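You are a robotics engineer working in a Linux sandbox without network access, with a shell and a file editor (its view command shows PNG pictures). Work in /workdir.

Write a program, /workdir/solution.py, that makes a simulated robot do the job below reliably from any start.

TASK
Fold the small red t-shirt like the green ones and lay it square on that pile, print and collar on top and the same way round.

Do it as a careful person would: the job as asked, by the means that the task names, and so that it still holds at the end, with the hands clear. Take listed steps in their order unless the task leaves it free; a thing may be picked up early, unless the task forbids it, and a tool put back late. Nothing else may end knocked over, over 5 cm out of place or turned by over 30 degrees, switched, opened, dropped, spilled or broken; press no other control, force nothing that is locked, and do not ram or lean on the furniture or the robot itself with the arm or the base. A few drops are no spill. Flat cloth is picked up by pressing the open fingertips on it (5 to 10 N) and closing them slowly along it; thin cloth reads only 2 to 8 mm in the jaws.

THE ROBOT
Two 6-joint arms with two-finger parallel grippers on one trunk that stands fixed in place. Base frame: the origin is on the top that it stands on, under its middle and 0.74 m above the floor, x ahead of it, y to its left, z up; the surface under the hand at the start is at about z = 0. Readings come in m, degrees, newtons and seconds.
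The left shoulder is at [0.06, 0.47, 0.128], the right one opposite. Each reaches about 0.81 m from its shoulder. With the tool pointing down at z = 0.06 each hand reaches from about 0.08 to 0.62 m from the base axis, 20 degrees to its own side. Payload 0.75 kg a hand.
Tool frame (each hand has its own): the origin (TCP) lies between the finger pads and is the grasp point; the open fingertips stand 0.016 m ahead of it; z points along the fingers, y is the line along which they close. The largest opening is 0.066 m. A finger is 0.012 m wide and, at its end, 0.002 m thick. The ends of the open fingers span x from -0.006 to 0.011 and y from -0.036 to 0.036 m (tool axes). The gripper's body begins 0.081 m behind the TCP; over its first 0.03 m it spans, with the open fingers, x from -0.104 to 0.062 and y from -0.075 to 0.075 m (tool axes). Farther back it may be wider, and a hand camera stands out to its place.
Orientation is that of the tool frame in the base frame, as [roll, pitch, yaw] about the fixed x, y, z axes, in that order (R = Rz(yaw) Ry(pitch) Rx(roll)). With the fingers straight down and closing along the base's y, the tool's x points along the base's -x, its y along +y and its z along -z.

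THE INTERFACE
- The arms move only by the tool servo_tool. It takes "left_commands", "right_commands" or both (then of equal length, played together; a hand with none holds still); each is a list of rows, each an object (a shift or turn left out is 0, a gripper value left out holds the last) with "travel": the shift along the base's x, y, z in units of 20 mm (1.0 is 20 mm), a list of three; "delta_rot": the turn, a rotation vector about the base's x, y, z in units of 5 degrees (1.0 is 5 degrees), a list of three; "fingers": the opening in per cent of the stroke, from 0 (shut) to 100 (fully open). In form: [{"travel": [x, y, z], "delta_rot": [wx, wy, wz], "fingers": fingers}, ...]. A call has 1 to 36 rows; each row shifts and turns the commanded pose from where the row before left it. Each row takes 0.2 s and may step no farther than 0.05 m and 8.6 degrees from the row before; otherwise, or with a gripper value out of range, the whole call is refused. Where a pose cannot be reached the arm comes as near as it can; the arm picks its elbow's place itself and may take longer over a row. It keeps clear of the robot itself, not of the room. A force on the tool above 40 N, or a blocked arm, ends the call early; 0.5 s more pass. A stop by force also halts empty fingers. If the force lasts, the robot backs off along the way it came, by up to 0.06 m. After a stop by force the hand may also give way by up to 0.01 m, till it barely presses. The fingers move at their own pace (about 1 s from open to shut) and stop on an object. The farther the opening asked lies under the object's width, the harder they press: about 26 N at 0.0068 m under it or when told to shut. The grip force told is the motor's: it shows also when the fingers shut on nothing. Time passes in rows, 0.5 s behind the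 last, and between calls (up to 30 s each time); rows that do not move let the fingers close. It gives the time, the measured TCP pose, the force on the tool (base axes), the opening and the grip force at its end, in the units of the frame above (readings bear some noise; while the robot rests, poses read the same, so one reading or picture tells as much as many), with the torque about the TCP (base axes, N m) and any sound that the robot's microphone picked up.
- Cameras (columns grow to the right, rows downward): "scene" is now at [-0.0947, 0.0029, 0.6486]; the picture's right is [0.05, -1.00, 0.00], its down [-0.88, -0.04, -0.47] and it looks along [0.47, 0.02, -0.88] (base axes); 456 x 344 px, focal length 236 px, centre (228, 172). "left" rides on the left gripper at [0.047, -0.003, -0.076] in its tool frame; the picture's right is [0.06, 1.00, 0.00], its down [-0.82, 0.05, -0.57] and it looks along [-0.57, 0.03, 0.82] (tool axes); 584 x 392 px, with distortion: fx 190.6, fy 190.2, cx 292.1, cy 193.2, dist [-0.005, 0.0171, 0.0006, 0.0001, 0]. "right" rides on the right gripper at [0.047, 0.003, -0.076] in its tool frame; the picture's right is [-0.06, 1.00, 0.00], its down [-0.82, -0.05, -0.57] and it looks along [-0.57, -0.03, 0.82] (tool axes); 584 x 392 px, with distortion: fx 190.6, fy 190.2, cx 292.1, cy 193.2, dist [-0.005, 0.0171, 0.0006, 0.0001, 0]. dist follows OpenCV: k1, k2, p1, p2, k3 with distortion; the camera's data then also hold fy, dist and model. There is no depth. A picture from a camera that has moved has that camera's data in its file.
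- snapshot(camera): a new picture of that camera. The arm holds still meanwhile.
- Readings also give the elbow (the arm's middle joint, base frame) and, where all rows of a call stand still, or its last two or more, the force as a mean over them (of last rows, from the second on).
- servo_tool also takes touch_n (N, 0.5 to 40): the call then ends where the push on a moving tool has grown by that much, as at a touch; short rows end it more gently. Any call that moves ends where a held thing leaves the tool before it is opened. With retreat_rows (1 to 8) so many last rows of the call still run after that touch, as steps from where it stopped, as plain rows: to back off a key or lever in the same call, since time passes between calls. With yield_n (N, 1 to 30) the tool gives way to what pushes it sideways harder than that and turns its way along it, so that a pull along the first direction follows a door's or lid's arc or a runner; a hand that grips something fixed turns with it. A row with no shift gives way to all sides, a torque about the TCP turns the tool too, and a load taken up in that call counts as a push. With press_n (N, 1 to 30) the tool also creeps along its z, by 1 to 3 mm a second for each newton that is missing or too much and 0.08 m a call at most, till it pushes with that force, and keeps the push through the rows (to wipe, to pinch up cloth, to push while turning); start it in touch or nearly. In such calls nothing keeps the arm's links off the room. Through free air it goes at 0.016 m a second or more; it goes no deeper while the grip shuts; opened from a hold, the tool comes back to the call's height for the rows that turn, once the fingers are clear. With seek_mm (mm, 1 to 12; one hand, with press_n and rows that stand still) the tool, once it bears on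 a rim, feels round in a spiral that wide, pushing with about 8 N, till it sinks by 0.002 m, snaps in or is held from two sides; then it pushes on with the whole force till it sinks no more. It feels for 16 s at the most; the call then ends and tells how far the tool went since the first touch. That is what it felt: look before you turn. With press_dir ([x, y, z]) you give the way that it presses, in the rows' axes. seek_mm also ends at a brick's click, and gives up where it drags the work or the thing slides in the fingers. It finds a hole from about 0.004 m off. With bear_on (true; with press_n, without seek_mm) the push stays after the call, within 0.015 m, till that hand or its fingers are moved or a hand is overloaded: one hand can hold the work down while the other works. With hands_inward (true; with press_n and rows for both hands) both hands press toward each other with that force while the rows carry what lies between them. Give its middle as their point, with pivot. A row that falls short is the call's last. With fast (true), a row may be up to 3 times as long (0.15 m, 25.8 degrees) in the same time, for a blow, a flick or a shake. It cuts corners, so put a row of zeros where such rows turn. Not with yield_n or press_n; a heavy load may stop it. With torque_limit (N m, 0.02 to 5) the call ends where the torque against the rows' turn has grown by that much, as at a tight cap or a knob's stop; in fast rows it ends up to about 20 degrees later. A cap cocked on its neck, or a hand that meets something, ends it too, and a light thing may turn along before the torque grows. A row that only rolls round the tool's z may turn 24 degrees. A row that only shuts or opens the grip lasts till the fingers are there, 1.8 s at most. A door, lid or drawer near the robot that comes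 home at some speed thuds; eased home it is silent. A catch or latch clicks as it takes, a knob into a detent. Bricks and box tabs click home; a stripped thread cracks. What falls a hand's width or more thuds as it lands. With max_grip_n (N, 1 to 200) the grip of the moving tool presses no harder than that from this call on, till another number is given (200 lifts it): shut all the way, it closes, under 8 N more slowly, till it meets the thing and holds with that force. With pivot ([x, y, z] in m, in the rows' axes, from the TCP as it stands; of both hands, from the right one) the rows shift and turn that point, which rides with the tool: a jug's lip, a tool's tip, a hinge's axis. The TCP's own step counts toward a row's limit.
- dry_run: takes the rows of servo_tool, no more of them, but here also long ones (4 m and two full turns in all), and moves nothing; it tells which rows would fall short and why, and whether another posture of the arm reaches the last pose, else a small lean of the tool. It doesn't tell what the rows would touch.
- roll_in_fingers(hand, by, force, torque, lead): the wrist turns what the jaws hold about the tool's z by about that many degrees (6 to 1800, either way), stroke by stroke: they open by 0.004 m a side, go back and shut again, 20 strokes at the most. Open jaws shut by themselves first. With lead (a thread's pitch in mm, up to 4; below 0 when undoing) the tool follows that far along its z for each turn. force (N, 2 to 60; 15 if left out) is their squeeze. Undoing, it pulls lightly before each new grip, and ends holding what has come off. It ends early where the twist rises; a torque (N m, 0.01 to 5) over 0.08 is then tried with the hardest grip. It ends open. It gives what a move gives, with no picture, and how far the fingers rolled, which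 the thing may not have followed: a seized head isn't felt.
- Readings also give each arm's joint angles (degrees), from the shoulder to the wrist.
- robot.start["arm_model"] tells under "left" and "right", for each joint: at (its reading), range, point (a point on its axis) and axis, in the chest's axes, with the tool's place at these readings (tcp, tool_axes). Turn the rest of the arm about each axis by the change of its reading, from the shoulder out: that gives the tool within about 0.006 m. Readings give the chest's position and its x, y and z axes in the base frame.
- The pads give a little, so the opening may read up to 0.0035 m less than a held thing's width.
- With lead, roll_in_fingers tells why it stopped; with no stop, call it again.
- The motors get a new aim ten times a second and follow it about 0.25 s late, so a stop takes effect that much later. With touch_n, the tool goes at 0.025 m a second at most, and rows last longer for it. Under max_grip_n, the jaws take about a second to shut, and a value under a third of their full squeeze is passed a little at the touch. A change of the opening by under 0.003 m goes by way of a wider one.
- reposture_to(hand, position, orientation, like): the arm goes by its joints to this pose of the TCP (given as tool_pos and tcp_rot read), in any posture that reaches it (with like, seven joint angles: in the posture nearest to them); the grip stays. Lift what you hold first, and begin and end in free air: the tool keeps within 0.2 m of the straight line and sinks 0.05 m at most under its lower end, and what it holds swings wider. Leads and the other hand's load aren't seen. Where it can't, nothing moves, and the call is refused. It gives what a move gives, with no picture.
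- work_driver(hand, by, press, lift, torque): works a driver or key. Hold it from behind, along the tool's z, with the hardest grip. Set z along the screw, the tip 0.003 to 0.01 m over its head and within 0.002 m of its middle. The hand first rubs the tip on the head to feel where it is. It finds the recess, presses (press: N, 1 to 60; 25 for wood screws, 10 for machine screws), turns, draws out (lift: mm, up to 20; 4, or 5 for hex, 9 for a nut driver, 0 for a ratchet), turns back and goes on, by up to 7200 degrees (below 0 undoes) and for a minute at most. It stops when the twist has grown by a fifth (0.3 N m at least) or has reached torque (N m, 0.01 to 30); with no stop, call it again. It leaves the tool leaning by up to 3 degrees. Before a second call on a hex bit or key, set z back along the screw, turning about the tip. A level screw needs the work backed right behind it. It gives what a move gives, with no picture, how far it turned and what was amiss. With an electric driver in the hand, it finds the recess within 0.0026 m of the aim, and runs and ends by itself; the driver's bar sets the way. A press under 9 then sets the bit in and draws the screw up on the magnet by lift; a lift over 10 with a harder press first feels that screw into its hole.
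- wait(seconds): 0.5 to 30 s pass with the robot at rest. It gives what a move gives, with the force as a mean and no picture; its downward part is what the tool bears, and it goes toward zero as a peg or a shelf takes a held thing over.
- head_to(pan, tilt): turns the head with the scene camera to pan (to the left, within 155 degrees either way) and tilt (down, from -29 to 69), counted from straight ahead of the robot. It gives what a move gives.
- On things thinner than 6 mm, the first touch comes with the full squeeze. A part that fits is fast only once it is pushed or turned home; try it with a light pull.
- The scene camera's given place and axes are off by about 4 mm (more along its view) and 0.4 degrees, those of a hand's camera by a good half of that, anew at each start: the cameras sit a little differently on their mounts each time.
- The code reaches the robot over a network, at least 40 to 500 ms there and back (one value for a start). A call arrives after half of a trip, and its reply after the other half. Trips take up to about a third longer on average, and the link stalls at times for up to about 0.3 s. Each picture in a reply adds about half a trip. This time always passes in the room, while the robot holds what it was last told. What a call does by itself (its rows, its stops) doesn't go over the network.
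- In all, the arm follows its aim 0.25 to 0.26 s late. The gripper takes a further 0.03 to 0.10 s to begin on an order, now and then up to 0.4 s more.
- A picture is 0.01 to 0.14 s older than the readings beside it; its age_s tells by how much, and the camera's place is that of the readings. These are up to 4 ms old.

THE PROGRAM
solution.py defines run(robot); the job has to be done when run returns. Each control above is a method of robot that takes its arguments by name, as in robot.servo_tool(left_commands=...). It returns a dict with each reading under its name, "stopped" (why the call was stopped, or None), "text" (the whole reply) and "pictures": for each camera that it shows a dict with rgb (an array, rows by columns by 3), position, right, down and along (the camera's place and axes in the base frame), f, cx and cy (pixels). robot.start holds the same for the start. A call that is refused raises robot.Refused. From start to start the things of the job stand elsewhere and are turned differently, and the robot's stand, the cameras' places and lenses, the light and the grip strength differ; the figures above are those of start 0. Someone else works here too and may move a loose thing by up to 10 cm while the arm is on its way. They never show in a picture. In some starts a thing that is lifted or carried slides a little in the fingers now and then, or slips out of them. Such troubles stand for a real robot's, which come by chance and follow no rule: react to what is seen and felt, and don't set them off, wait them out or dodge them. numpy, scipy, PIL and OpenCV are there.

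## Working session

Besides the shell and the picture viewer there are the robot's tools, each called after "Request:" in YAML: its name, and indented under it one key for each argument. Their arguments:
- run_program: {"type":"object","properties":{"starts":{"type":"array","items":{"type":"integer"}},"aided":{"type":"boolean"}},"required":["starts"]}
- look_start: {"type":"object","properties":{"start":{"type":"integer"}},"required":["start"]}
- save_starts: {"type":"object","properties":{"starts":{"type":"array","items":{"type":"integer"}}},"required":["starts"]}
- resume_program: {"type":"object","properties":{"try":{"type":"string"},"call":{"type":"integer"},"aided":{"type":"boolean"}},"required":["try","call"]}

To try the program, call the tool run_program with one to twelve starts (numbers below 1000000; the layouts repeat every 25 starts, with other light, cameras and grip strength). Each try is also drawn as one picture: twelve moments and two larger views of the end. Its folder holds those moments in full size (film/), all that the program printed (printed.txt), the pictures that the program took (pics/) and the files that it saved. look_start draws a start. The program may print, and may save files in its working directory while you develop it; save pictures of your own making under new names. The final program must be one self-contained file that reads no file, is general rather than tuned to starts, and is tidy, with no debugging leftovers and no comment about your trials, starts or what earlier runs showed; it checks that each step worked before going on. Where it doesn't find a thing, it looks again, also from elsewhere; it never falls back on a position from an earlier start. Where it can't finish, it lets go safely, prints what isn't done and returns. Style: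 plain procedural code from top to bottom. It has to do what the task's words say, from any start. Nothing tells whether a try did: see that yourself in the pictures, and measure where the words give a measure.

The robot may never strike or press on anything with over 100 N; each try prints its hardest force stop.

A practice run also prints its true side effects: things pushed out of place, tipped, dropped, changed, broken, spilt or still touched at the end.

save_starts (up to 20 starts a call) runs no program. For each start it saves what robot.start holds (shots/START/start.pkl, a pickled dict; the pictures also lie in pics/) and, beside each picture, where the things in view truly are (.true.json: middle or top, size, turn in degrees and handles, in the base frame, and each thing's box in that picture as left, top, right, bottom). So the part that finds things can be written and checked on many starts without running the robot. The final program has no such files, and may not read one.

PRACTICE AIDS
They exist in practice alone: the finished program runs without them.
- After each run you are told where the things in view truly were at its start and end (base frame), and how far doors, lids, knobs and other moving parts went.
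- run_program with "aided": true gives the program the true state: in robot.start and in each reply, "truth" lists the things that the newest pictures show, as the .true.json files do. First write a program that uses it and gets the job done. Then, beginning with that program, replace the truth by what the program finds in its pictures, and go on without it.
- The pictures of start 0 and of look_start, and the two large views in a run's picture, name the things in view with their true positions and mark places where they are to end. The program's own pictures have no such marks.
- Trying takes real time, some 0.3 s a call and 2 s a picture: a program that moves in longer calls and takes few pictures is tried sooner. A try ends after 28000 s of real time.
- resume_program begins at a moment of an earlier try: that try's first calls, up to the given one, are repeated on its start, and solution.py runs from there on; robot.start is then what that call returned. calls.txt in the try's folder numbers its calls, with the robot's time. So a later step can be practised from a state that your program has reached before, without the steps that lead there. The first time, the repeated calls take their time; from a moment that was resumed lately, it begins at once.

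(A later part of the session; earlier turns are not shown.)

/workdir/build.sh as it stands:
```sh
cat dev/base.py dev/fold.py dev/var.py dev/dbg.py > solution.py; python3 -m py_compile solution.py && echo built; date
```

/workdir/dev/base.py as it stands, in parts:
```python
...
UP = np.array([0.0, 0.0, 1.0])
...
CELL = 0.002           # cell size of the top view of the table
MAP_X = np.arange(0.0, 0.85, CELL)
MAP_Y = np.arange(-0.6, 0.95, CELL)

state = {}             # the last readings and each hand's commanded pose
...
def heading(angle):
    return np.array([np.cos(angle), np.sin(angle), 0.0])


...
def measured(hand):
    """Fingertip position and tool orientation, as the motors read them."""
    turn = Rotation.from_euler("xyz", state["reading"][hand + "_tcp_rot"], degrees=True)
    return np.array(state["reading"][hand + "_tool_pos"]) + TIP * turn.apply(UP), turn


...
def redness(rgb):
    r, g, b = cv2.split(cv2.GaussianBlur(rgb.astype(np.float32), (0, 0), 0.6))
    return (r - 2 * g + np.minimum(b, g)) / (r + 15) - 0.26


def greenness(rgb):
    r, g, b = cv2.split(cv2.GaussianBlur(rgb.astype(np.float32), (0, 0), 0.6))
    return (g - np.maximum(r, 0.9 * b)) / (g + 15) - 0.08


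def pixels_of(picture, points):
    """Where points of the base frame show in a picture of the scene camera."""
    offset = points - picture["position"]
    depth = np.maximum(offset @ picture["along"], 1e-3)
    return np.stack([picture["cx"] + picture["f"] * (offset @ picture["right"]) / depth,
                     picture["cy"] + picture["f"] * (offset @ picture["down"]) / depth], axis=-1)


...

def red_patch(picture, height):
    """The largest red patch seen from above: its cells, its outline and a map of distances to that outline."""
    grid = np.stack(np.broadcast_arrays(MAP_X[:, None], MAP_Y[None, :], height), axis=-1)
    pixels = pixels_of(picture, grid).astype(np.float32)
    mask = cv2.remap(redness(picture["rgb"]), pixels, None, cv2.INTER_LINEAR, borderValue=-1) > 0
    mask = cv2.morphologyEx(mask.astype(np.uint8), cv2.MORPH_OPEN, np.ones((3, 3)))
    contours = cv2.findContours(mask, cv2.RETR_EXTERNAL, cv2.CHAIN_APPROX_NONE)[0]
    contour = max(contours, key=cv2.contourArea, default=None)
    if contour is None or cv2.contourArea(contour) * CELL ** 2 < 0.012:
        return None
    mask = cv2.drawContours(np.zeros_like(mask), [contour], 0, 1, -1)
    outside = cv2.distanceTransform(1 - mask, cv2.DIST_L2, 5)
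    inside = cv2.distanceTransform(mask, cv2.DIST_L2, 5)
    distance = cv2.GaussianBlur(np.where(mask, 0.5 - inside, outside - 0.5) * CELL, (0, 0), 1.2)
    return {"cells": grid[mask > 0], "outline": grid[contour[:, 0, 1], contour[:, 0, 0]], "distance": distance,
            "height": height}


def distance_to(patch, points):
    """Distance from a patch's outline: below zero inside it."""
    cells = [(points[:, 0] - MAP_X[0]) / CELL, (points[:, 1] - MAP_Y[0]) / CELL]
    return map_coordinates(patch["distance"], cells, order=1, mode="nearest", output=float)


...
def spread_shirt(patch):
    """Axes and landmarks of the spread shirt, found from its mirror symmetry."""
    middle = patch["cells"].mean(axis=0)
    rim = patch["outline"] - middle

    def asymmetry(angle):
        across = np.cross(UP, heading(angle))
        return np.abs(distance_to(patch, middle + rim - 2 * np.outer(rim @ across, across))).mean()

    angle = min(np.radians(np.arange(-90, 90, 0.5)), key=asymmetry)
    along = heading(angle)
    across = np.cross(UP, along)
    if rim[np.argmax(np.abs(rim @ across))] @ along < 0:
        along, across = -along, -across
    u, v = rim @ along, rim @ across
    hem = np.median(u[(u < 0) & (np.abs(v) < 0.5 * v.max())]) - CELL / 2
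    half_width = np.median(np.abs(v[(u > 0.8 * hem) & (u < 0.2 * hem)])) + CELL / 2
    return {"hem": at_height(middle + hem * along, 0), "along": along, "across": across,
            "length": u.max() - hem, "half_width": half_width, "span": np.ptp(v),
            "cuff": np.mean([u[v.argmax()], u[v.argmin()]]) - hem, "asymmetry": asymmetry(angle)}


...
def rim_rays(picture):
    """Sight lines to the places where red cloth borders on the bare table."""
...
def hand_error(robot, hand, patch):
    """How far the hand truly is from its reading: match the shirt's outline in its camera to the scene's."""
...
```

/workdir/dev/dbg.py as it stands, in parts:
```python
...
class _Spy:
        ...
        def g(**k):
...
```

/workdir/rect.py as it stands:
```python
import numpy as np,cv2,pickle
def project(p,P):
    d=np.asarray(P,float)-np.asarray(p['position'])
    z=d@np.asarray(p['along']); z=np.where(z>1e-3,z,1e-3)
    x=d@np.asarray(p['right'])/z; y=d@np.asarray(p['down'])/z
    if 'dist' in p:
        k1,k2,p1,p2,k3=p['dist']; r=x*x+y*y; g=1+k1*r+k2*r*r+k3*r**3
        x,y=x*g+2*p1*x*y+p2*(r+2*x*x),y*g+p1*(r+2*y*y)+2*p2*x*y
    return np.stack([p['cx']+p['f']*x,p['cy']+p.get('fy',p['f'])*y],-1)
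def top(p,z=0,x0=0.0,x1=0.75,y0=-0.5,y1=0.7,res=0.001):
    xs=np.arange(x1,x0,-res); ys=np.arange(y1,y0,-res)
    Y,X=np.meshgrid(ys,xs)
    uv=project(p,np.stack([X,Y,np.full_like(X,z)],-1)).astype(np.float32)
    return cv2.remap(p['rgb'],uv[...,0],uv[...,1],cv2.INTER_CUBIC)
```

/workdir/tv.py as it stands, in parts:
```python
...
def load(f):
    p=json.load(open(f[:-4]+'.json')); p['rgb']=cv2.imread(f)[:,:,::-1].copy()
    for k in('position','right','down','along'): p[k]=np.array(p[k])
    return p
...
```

View /workdir/pics/m.png

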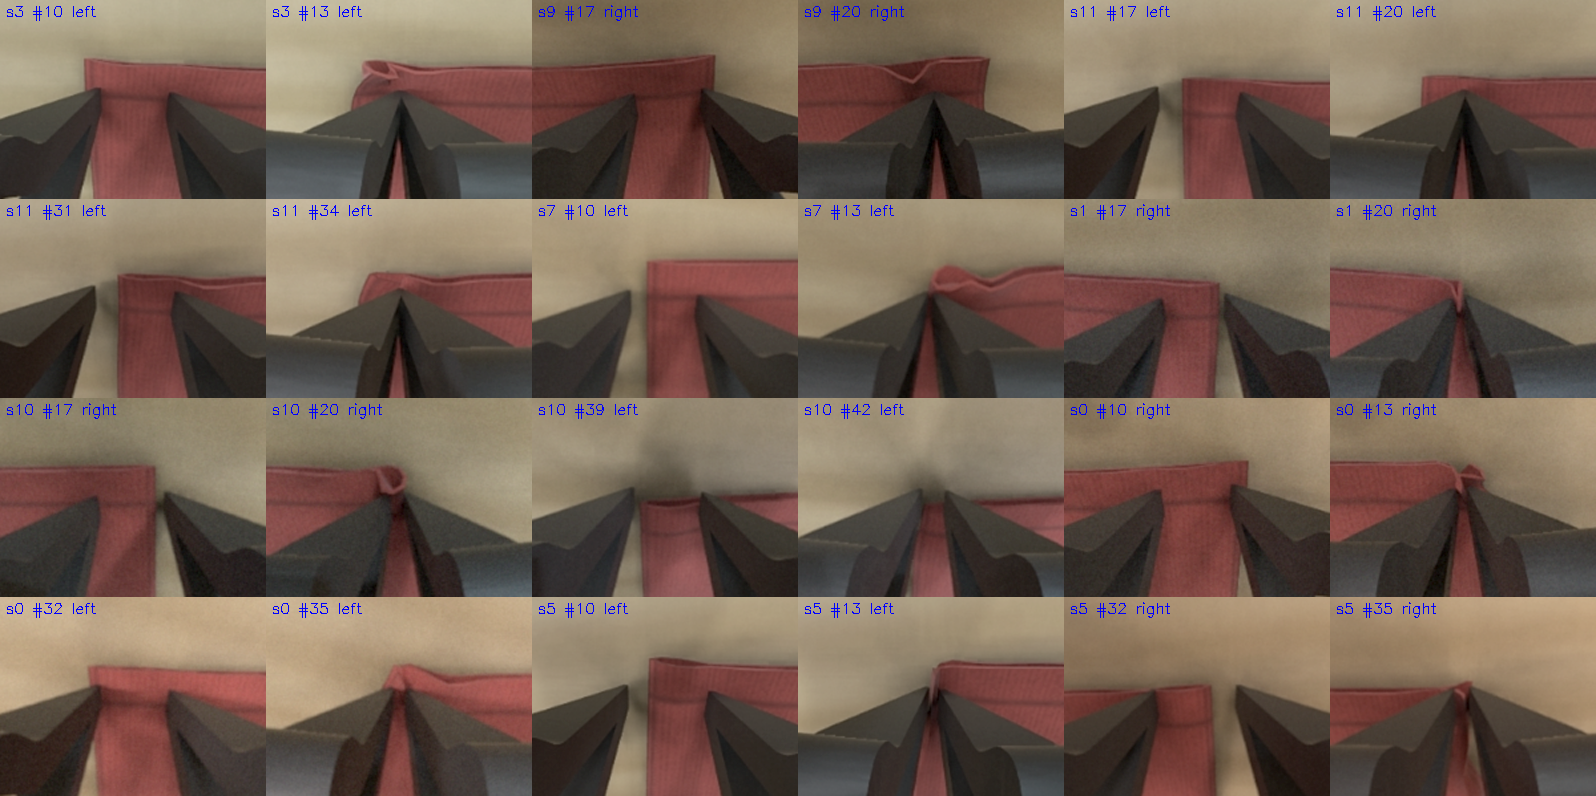

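```bash
cd /workdir; python3 rv.py 4 005 box=0.08,0.62,-0.2,0.25,0.006 2:28,31,37,57 0:19,25 box=0.12,0.66,-0.22,0.23,0.006 5:25,47
```

```text
(no output)
```

View /workdir/pics/m.png

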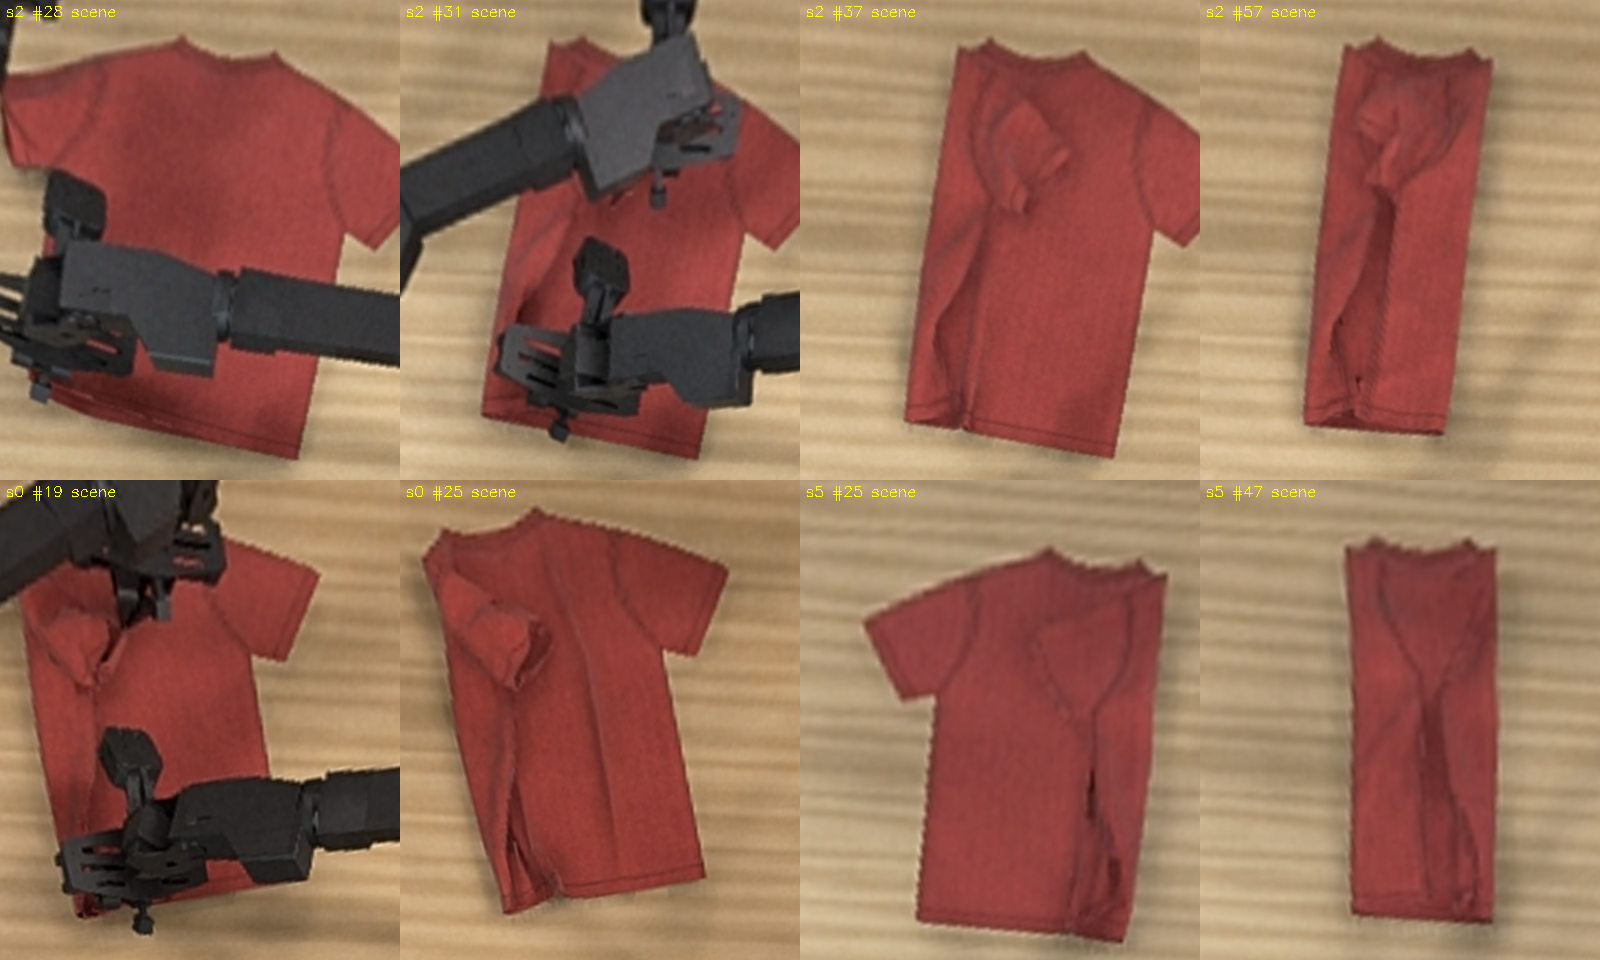

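```bash
cd /workdir; python3 - <<'E'
s=open('dev/base.py').read()
i=s.index('def red_patch'); j=s.index('def distance_to')
s=s[:i]+'''def from_above(picture, score, height):
    """Where a score of the scene picture is positive, drawn on the level plane at that height."""
    pixels = pixels_of(picture, MAP + height * UP).astype(np.float32)
    return (cv2.remap(score, pixels, None, cv2.INTER_LINEAR, borderValue=-1) > 0).astype(np.uint8)


def largest_blot(mask):
    mask = cv2.morphologyEx(mask, cv2.MORPH_OPEN, np.ones((3, 3)))
    return max(cv2.findContours(mask, cv2.RETR_EXTERNAL, cv2.CHAIN_APPROX_NONE)[0], key=cv2.contourArea, default=None)


def patch_of(mask, height):
    """The largest blot of a top view: its cells, its outline and a map of distances to that outline."""
    contour = largest_blot(mask)
    if contour is None or cv2.contourArea(contour) * CELL ** 2 < 0.012:
        return None
    mask = cv2.drawContours(np.zeros_like(mask), [contour], 0, 1, -1)
    outside = cv2.distanceTransform(1 - mask, cv2.DIST_L2, 5)
    inside = cv2.distanceTransform(mask, cv2.DIST_L2, 5)
    distance = cv2.GaussianBlur(np.where(mask, 0.5 - inside, outside - 0.5) * CELL, (0, 0), 1.2)
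    return {"middle": MAP[mask > 0].mean(axis=0), "outline": MAP[contour[:, 0, 1], contour[:, 0, 0]],
            "distance": distance, "height": height}


def red_patch(picture, height):
    return patch_of(from_above(picture, redness(picture["rgb"]), height), height)


def footprint(picture, score, bottom, top):
    """The plan of a thick, convex thing: what its silhouettes at its bottom and at its top have in common."""
    common = np.ones(MAP.shape[:2], np.uint8)
    for height in (bottom, top):
        contour = largest_blot(from_above(picture, score, height))
        if contour is None:
            return None
        common &= cv2.fillConvexPoly(np.zeros_like(common), cv2.convexHull(contour), 1)
    return patch_of(common, (bottom + top) / 2)


def rectangle(patch, roughly):
    """Middle, axes and size of a folded shirt whose collar lies roughly in the given direction."""
    rim = patch["outline"] - patch["middle"]
    angles = np.arctan2(roughly[1], roughly[0]) + np.radians(np.arange(-45, 45))
    angle = min(angles, key=lambda a: np.ptp(rim @ heading(a)) * np.ptp(rim @ heading(a + np.pi / 2)))
    for _ in range(2):
        u, v = rim @ heading(angle), rim @ heading(angle + np.pi / 2)
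        sides = [(np.abs(u) < 0.33 * np.ptp(u)) & (sign * v > 0) for sign in (1, -1)]
        angle += np.mean([np.polyfit(u[side], v[side], 1)[0] for side in sides])
    along, across = heading(angle), heading(angle + np.pi / 2)
    left, right = (np.mean(rim[side] @ across) for side in sides)
    low, high = np.percentile(rim @ along, [4, 99.5])
    return {"middle": patch["middle"] + (low + high) / 2 * along + (left + right) / 2 * across,
            "along": along, "across": across, "length": high - low + CELL, "width": left - right + CELL}


def green_pile(picture, top):
    """The pile's rectangle; its collar is at the end away from the print."""
    score = greenness(picture["rgb"])
    patch = footprint(picture, score, 0.2 * top, 0.85 * top)
    if patch is None:
        return None
    printed = from_above(picture, -score, top) & (patch["distance"] < -0.008)
    if printed.sum() < 50:
        return None
    return dict(rectangle(patch, patch["middle"] - MAP[printed > 0].mean(axis=0)), top=top)


'''+s[j:]
s=s.replace('''MAP_X = np.arange(0.0, 0.85, CELL)
MAP_Y = np.arange(-0.6, 0.95, CELL)
''','''MAP = np.stack(np.broadcast_arrays(*np.ogrid[0:0.85:CELL, -0.6:0.95:CELL], 0.0), axis=-1)
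''').replace('''    cells = [(points[:, 0] - MAP_X[0]) / CELL, (points[:, 1] - MAP_Y[0]) / CELL]
''','''    cells = (points - MAP[0, 0])[:, :2].T / CELL
''').replace('middle = patch["cells"].mean(axis=0)','middle = patch["middle"]')
open('dev/base.py','w').write(s)
E
cat > t2.py <<'E'
import pickle,time,json,glob
exec(open('dev/base.py').read())
log=print
ims=[]
for f in sorted(glob.glob('runs/005*/rec.pkl')):
    r=pickle.load(open(f,'rb'))[0]; T=max([t for t in r[4] if 'green' in t['name']],key=lambda t:t['centre'][2])
    t=time.time(); g=green_pile(r[2],0.042); e=g['middle']-T['centre']
    print(f[9:-8],'du %.0f dv %.0f yaw %.1f L %.0f W %.0f'%(e@g['along']*1000,e@g['across']*1000,np.degrees(np.arctan2(g['along'][1],g['along'][0]))-T['yaw']-90,g['length']*1000,g['width']*1000),round(time.time()-t,2))
    G=g['middle']+np.mgrid[0.16:-0.16:320j][:,None,None]*g['along']+np.mgrid[0.16:-0.16:320j][None,:,None]*g['across']+0.04*UP
    px=pixels_of(r[2],G).astype(np.float32); i=cv2.remap(r[2]['rgb'],px,None,cv2.INTER_CUBIC)[:,:,::-1].copy()
    m=(cv2.remap(greenness(r[2]['rgb']),px,None,1)>0).astype(np.uint8); cv2.drawContours(i,cv2.findContours(m,1,1)[0],-1,(255,0,255),1)
    cv2.rectangle(i,(int(160-g['width']*500),int(160-g['length']*500)),(int(160+g['width']*500),int(160+g['length']*500)),(0,255,255),1); ims.append(i)
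R=pickle.load(open('runs/005_start2/rec.pkl','rb'))
for r in R:
    if r[0] in(12,):
        i=r[2]['rgb'][:,:,::-1].copy(); cv2.drawContours(i,cv2.findContours((redness(r[2]['rgb'])>0).astype(np.uint8),1,1)[0],-1,(255,0,0),1); ims.append(cv2.resize(i,(320,320)))
        sc=redness(r[2]['rgb'])+0.26; print(np.histogram(sc,np.arange(-0.1,0.8,0.05))[0])
cv2.imwrite('pics/m.png',np.vstack([np.hstack(ims[:5]),np.hstack(ims[5:10])]))
E
python3 t2.py
```

```text
start0 du 0 dv 3 yaw -1.1 L 201 W 172 0.09
start1 du 1 dv 14 yaw -1.9 L 208 W 175 0.07
start10 du 1 dv 3 yaw -1.4 L 202 W 173 0.06
start11 du 1 dv 16 yaw -1.0 L 205 W 175 0.06
start2 du -5 dv 6 yaw -0.7 L 207 W 173 0.06
start3 du -4 dv 1 yaw -0.8 L 209 W 175 0.06
start5 du -5 dv -1 yaw -1.4 L 198 W 170 0.06
start7 du 4 dv 5 yaw -1.1 L 197 W 172 0.07
start9 du -3 dv 7 yaw -0.2 L 203 W 171 0.07
[61985 69026 31792 14483  3314   719   255   262   338   521 12087 33907
   120     0     0     0     0]
```

View /workdir/pics/m.png

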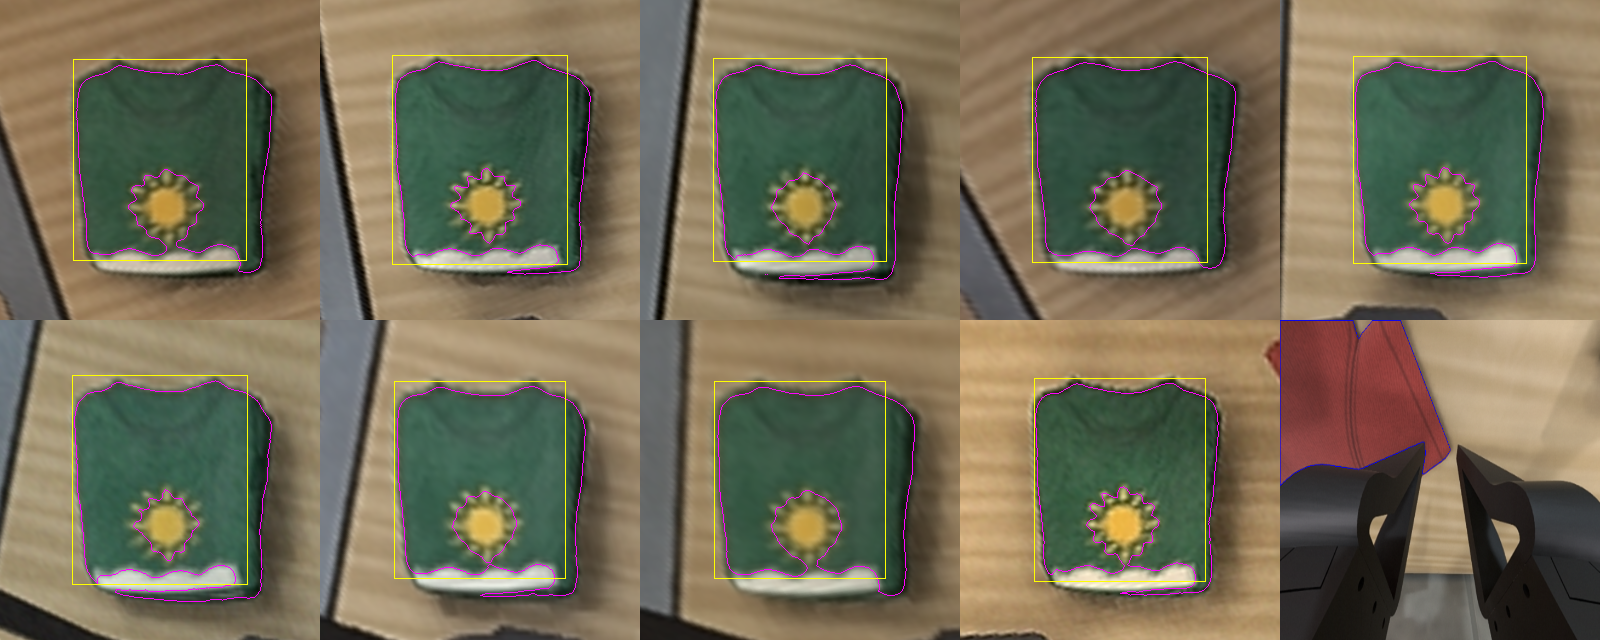

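```bash
cd /workdir; cat > t3.py <<'E'
import pickle,time,json,glob
exec(open('dev/base.py').read())
for f in sorted(glob.glob('shots/*/start.pkl')):
    s=pickle.load(open(f,'rb')); o=f[6:-10]
    for c,p in s['pictures'].items():
        sc=redness(p['rgb'])+0.26; rgb=cv2.GaussianBlur(p['rgb'],(0,0),1).astype(float)
        wood=(rgb[...,0]>1.3*rgb[...,2])&(rgb[...,0]>90)&(sc<0.33)
        o+=' | %s wood %.2f %.2f red %s r/b %.2f R %d'%(c[0],*np.percentile(sc[wood],[50,98]),np.percentile(sc[sc>0.33],[5,50]).round(2) if (sc>0.33).sum()>500 else '-',np.median((rgb[...,0]/(rgb[...,2]+1))[wood]),np.median(rgb[...,0][wood]))
    print(o)
E
python3 t3.py
```

```text
0 | s wood -0.03 0.02 red [0.44 0.47] r/b 1.64 R 152 | r wood -0.04 0.12 red [0.44 0.48] r/b 1.56 R 153 | l wood -0.04 0.04 red [0.45 0.48] r/b 1.58 R 186
1 | s wood -0.05 -0.01 red [0.44 0.48] r/b 1.48 R 159 | r wood -0.07 0.06 red [0.45 0.48] r/b 1.40 R 156 | l wood -0.06 -0.02 red [0.44 0.48] r/b 1.39 R 150
10 | s wood -0.08 -0.03 red [0.42 0.46] r/b 1.46 R 131 | r wood -0.10 0.13 red [0.42 0.45] r/b 1.42 R 154 | l wood -0.07 0.04 red [0.43 0.47] r/b 1.40 R 172
11 | s wood -0.02 0.11 red [0.43 0.49] r/b 1.52 R 143 | r wood -0.03 0.07 red [0.45 0.49] r/b 1.36 R 159 | l wood -0.07 0.04 red [0.42 0.46] r/b 1.44 R 145
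12 | s wood -0.04 0.01 red [0.43 0.47] r/b 1.51 R 136 | r wood -0.08 0.04 red [0.43 0.46] r/b 1.42 R 127 | l wood -0.02 0.08 red [0.45 0.49] r/b 1.50 R 167
2 | s wood -0.06 -0.01 red [0.43 0.48] r/b 1.46 R 176 | r wood -0.07 0.06 red [0.44 0.47] r/b 1.38 R 172 | l wood -0.06 0.08 red [0.44 0.48] r/b 1.44 R 156
3 | s wood -0.09 -0.05 red [0.4  0.46] r/b 1.38 R 158 | r wood -0.09 0.04 red [0.42 0.46] r/b 1.40 R 143 | l wood -0.12 -0.05 red [0.39 0.43] r/b 1.37 R 175
4 | s wood -0.07 -0.02 red [0.42 0.46] r/b 1.48 R 150 | r wood -0.06 -0.03 red [0.36 0.4 ] r/b 1.49 R 126 | l wood -0.06 0.02 red [0.44 0.47] r/b 1.50 R 177
5 | s wood -0.05 -0.01 red [0.42 0.47] r/b 1.43 R 156 | r wood -0.01 0.09 red [0.46 0.49] r/b 1.69 R 156 | l wood -0.07 -0.03 red [0.42 0.45] r/b 1.47 R 154
6 | s wood -0.07 -0.03 red [0.41 0.46] r/b 1.54 R 148 | r wood -0.08 0.05 red [0.43 0.46] r/b 1.52 R 149 | l wood -0.10 0.03 red [0.41 0.45] r/b 1.43 R 167
7 | s wood -0.06 -0.01 red [0.39 0.46] r/b 1.56 R 150 | r wood -0.04 0.13 red [0.43 0.47] r/b 1.60 R 139 | l wood -0.08 0.08 red [0.43 0.46] r/b 1.49 R 149
8 | s wood -0.09 0.15 red [0.42 0.46] r/b 1.31 R 148 | r wood -0.04 0.10 red [0.45 0.49] r/b 1.39 R 182 | l wood -0.05 0.11 red [0.45 0.48] r/b 1.35 R 165
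9 | s wood -0.06 -0.01 red [0.43 0.47] r/b 1.65 R 178 | r wood -0.08 0.03 red [0.43 0.47] r/b 1.55 R 138 | l wood -0.11 -0.02 red [0.4  0.44] r/b 1.50 R 159
```

```bash
cd /workdir; sed -i 's|/ (r + 15) - 0.26|/ (r + 15) - 0.2|' dev/base.py; cat > t4.py <<'E'
import pickle,sys
exec(open('dev/base.py').read())
log=print; ims=[]
for a in sys.argv[2:]:
  s,cs=a.split(':'); R=pickle.load(open(f'runs/{sys.argv[1]}_start{s}/rec.pkl','rb'))
  for c in cs.split(','):
    r=[r for r in R if r[0]==int(c)][0]; sc=[q for q in R if q[1]=='scene' and q[0]<r[0] and q[3]['left_tool_pos'][2]>0.27][-1]
    P=red_patch(sc[2],0.002); state['reading']=r[3]; take_picture=lambda a,b:r[2]
    e=hand_error(None,r[1],P)
    i=cv2.remap(sc[2]['rgb'],pixels_of(sc[2],MAP+0.002*UP).astype(np.float32),None,1)[:,:,::-1]; i=cv2.resize(i,None,fx=2,fy=2)
    rays=rim_rays(r[2]); tip=measured(r[1])[0]
    for col,(d,S) in [((255,0,0),(0,Rotation.identity()))]+([((0,255,0),e)] if e else []):
        eye=tip+d+S.apply(r[2]['position']-tip); D=S.apply(rays); Q=eye+D*((0.002-eye[2])/np.minimum(D[:,2:],-0.1))
        for q in Q: cv2.circle(i,(int((q[1]+0.6)*1000+1),int(q[0]*1000+1)),1,col,-1)
    ims.append(i[50:680,230:1030][::-1,::-1])
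while len(ims)%2: ims.append(ims[0]*0)
cv2.imwrite('pics/m.png',np.vstack([np.hstack(ims[i:i+2]) for i in range(0,len(ims),2)]))
E
python3 t4.py 005 2:12,18
```

```text
hand_error left [-3.1 20.4 17.3] [ -8.4 -10.8   1.5] 0.56
hand_error right [ 5.9 -2.7 -2.3] [-1.7  0.  -0.9] 0.84
```

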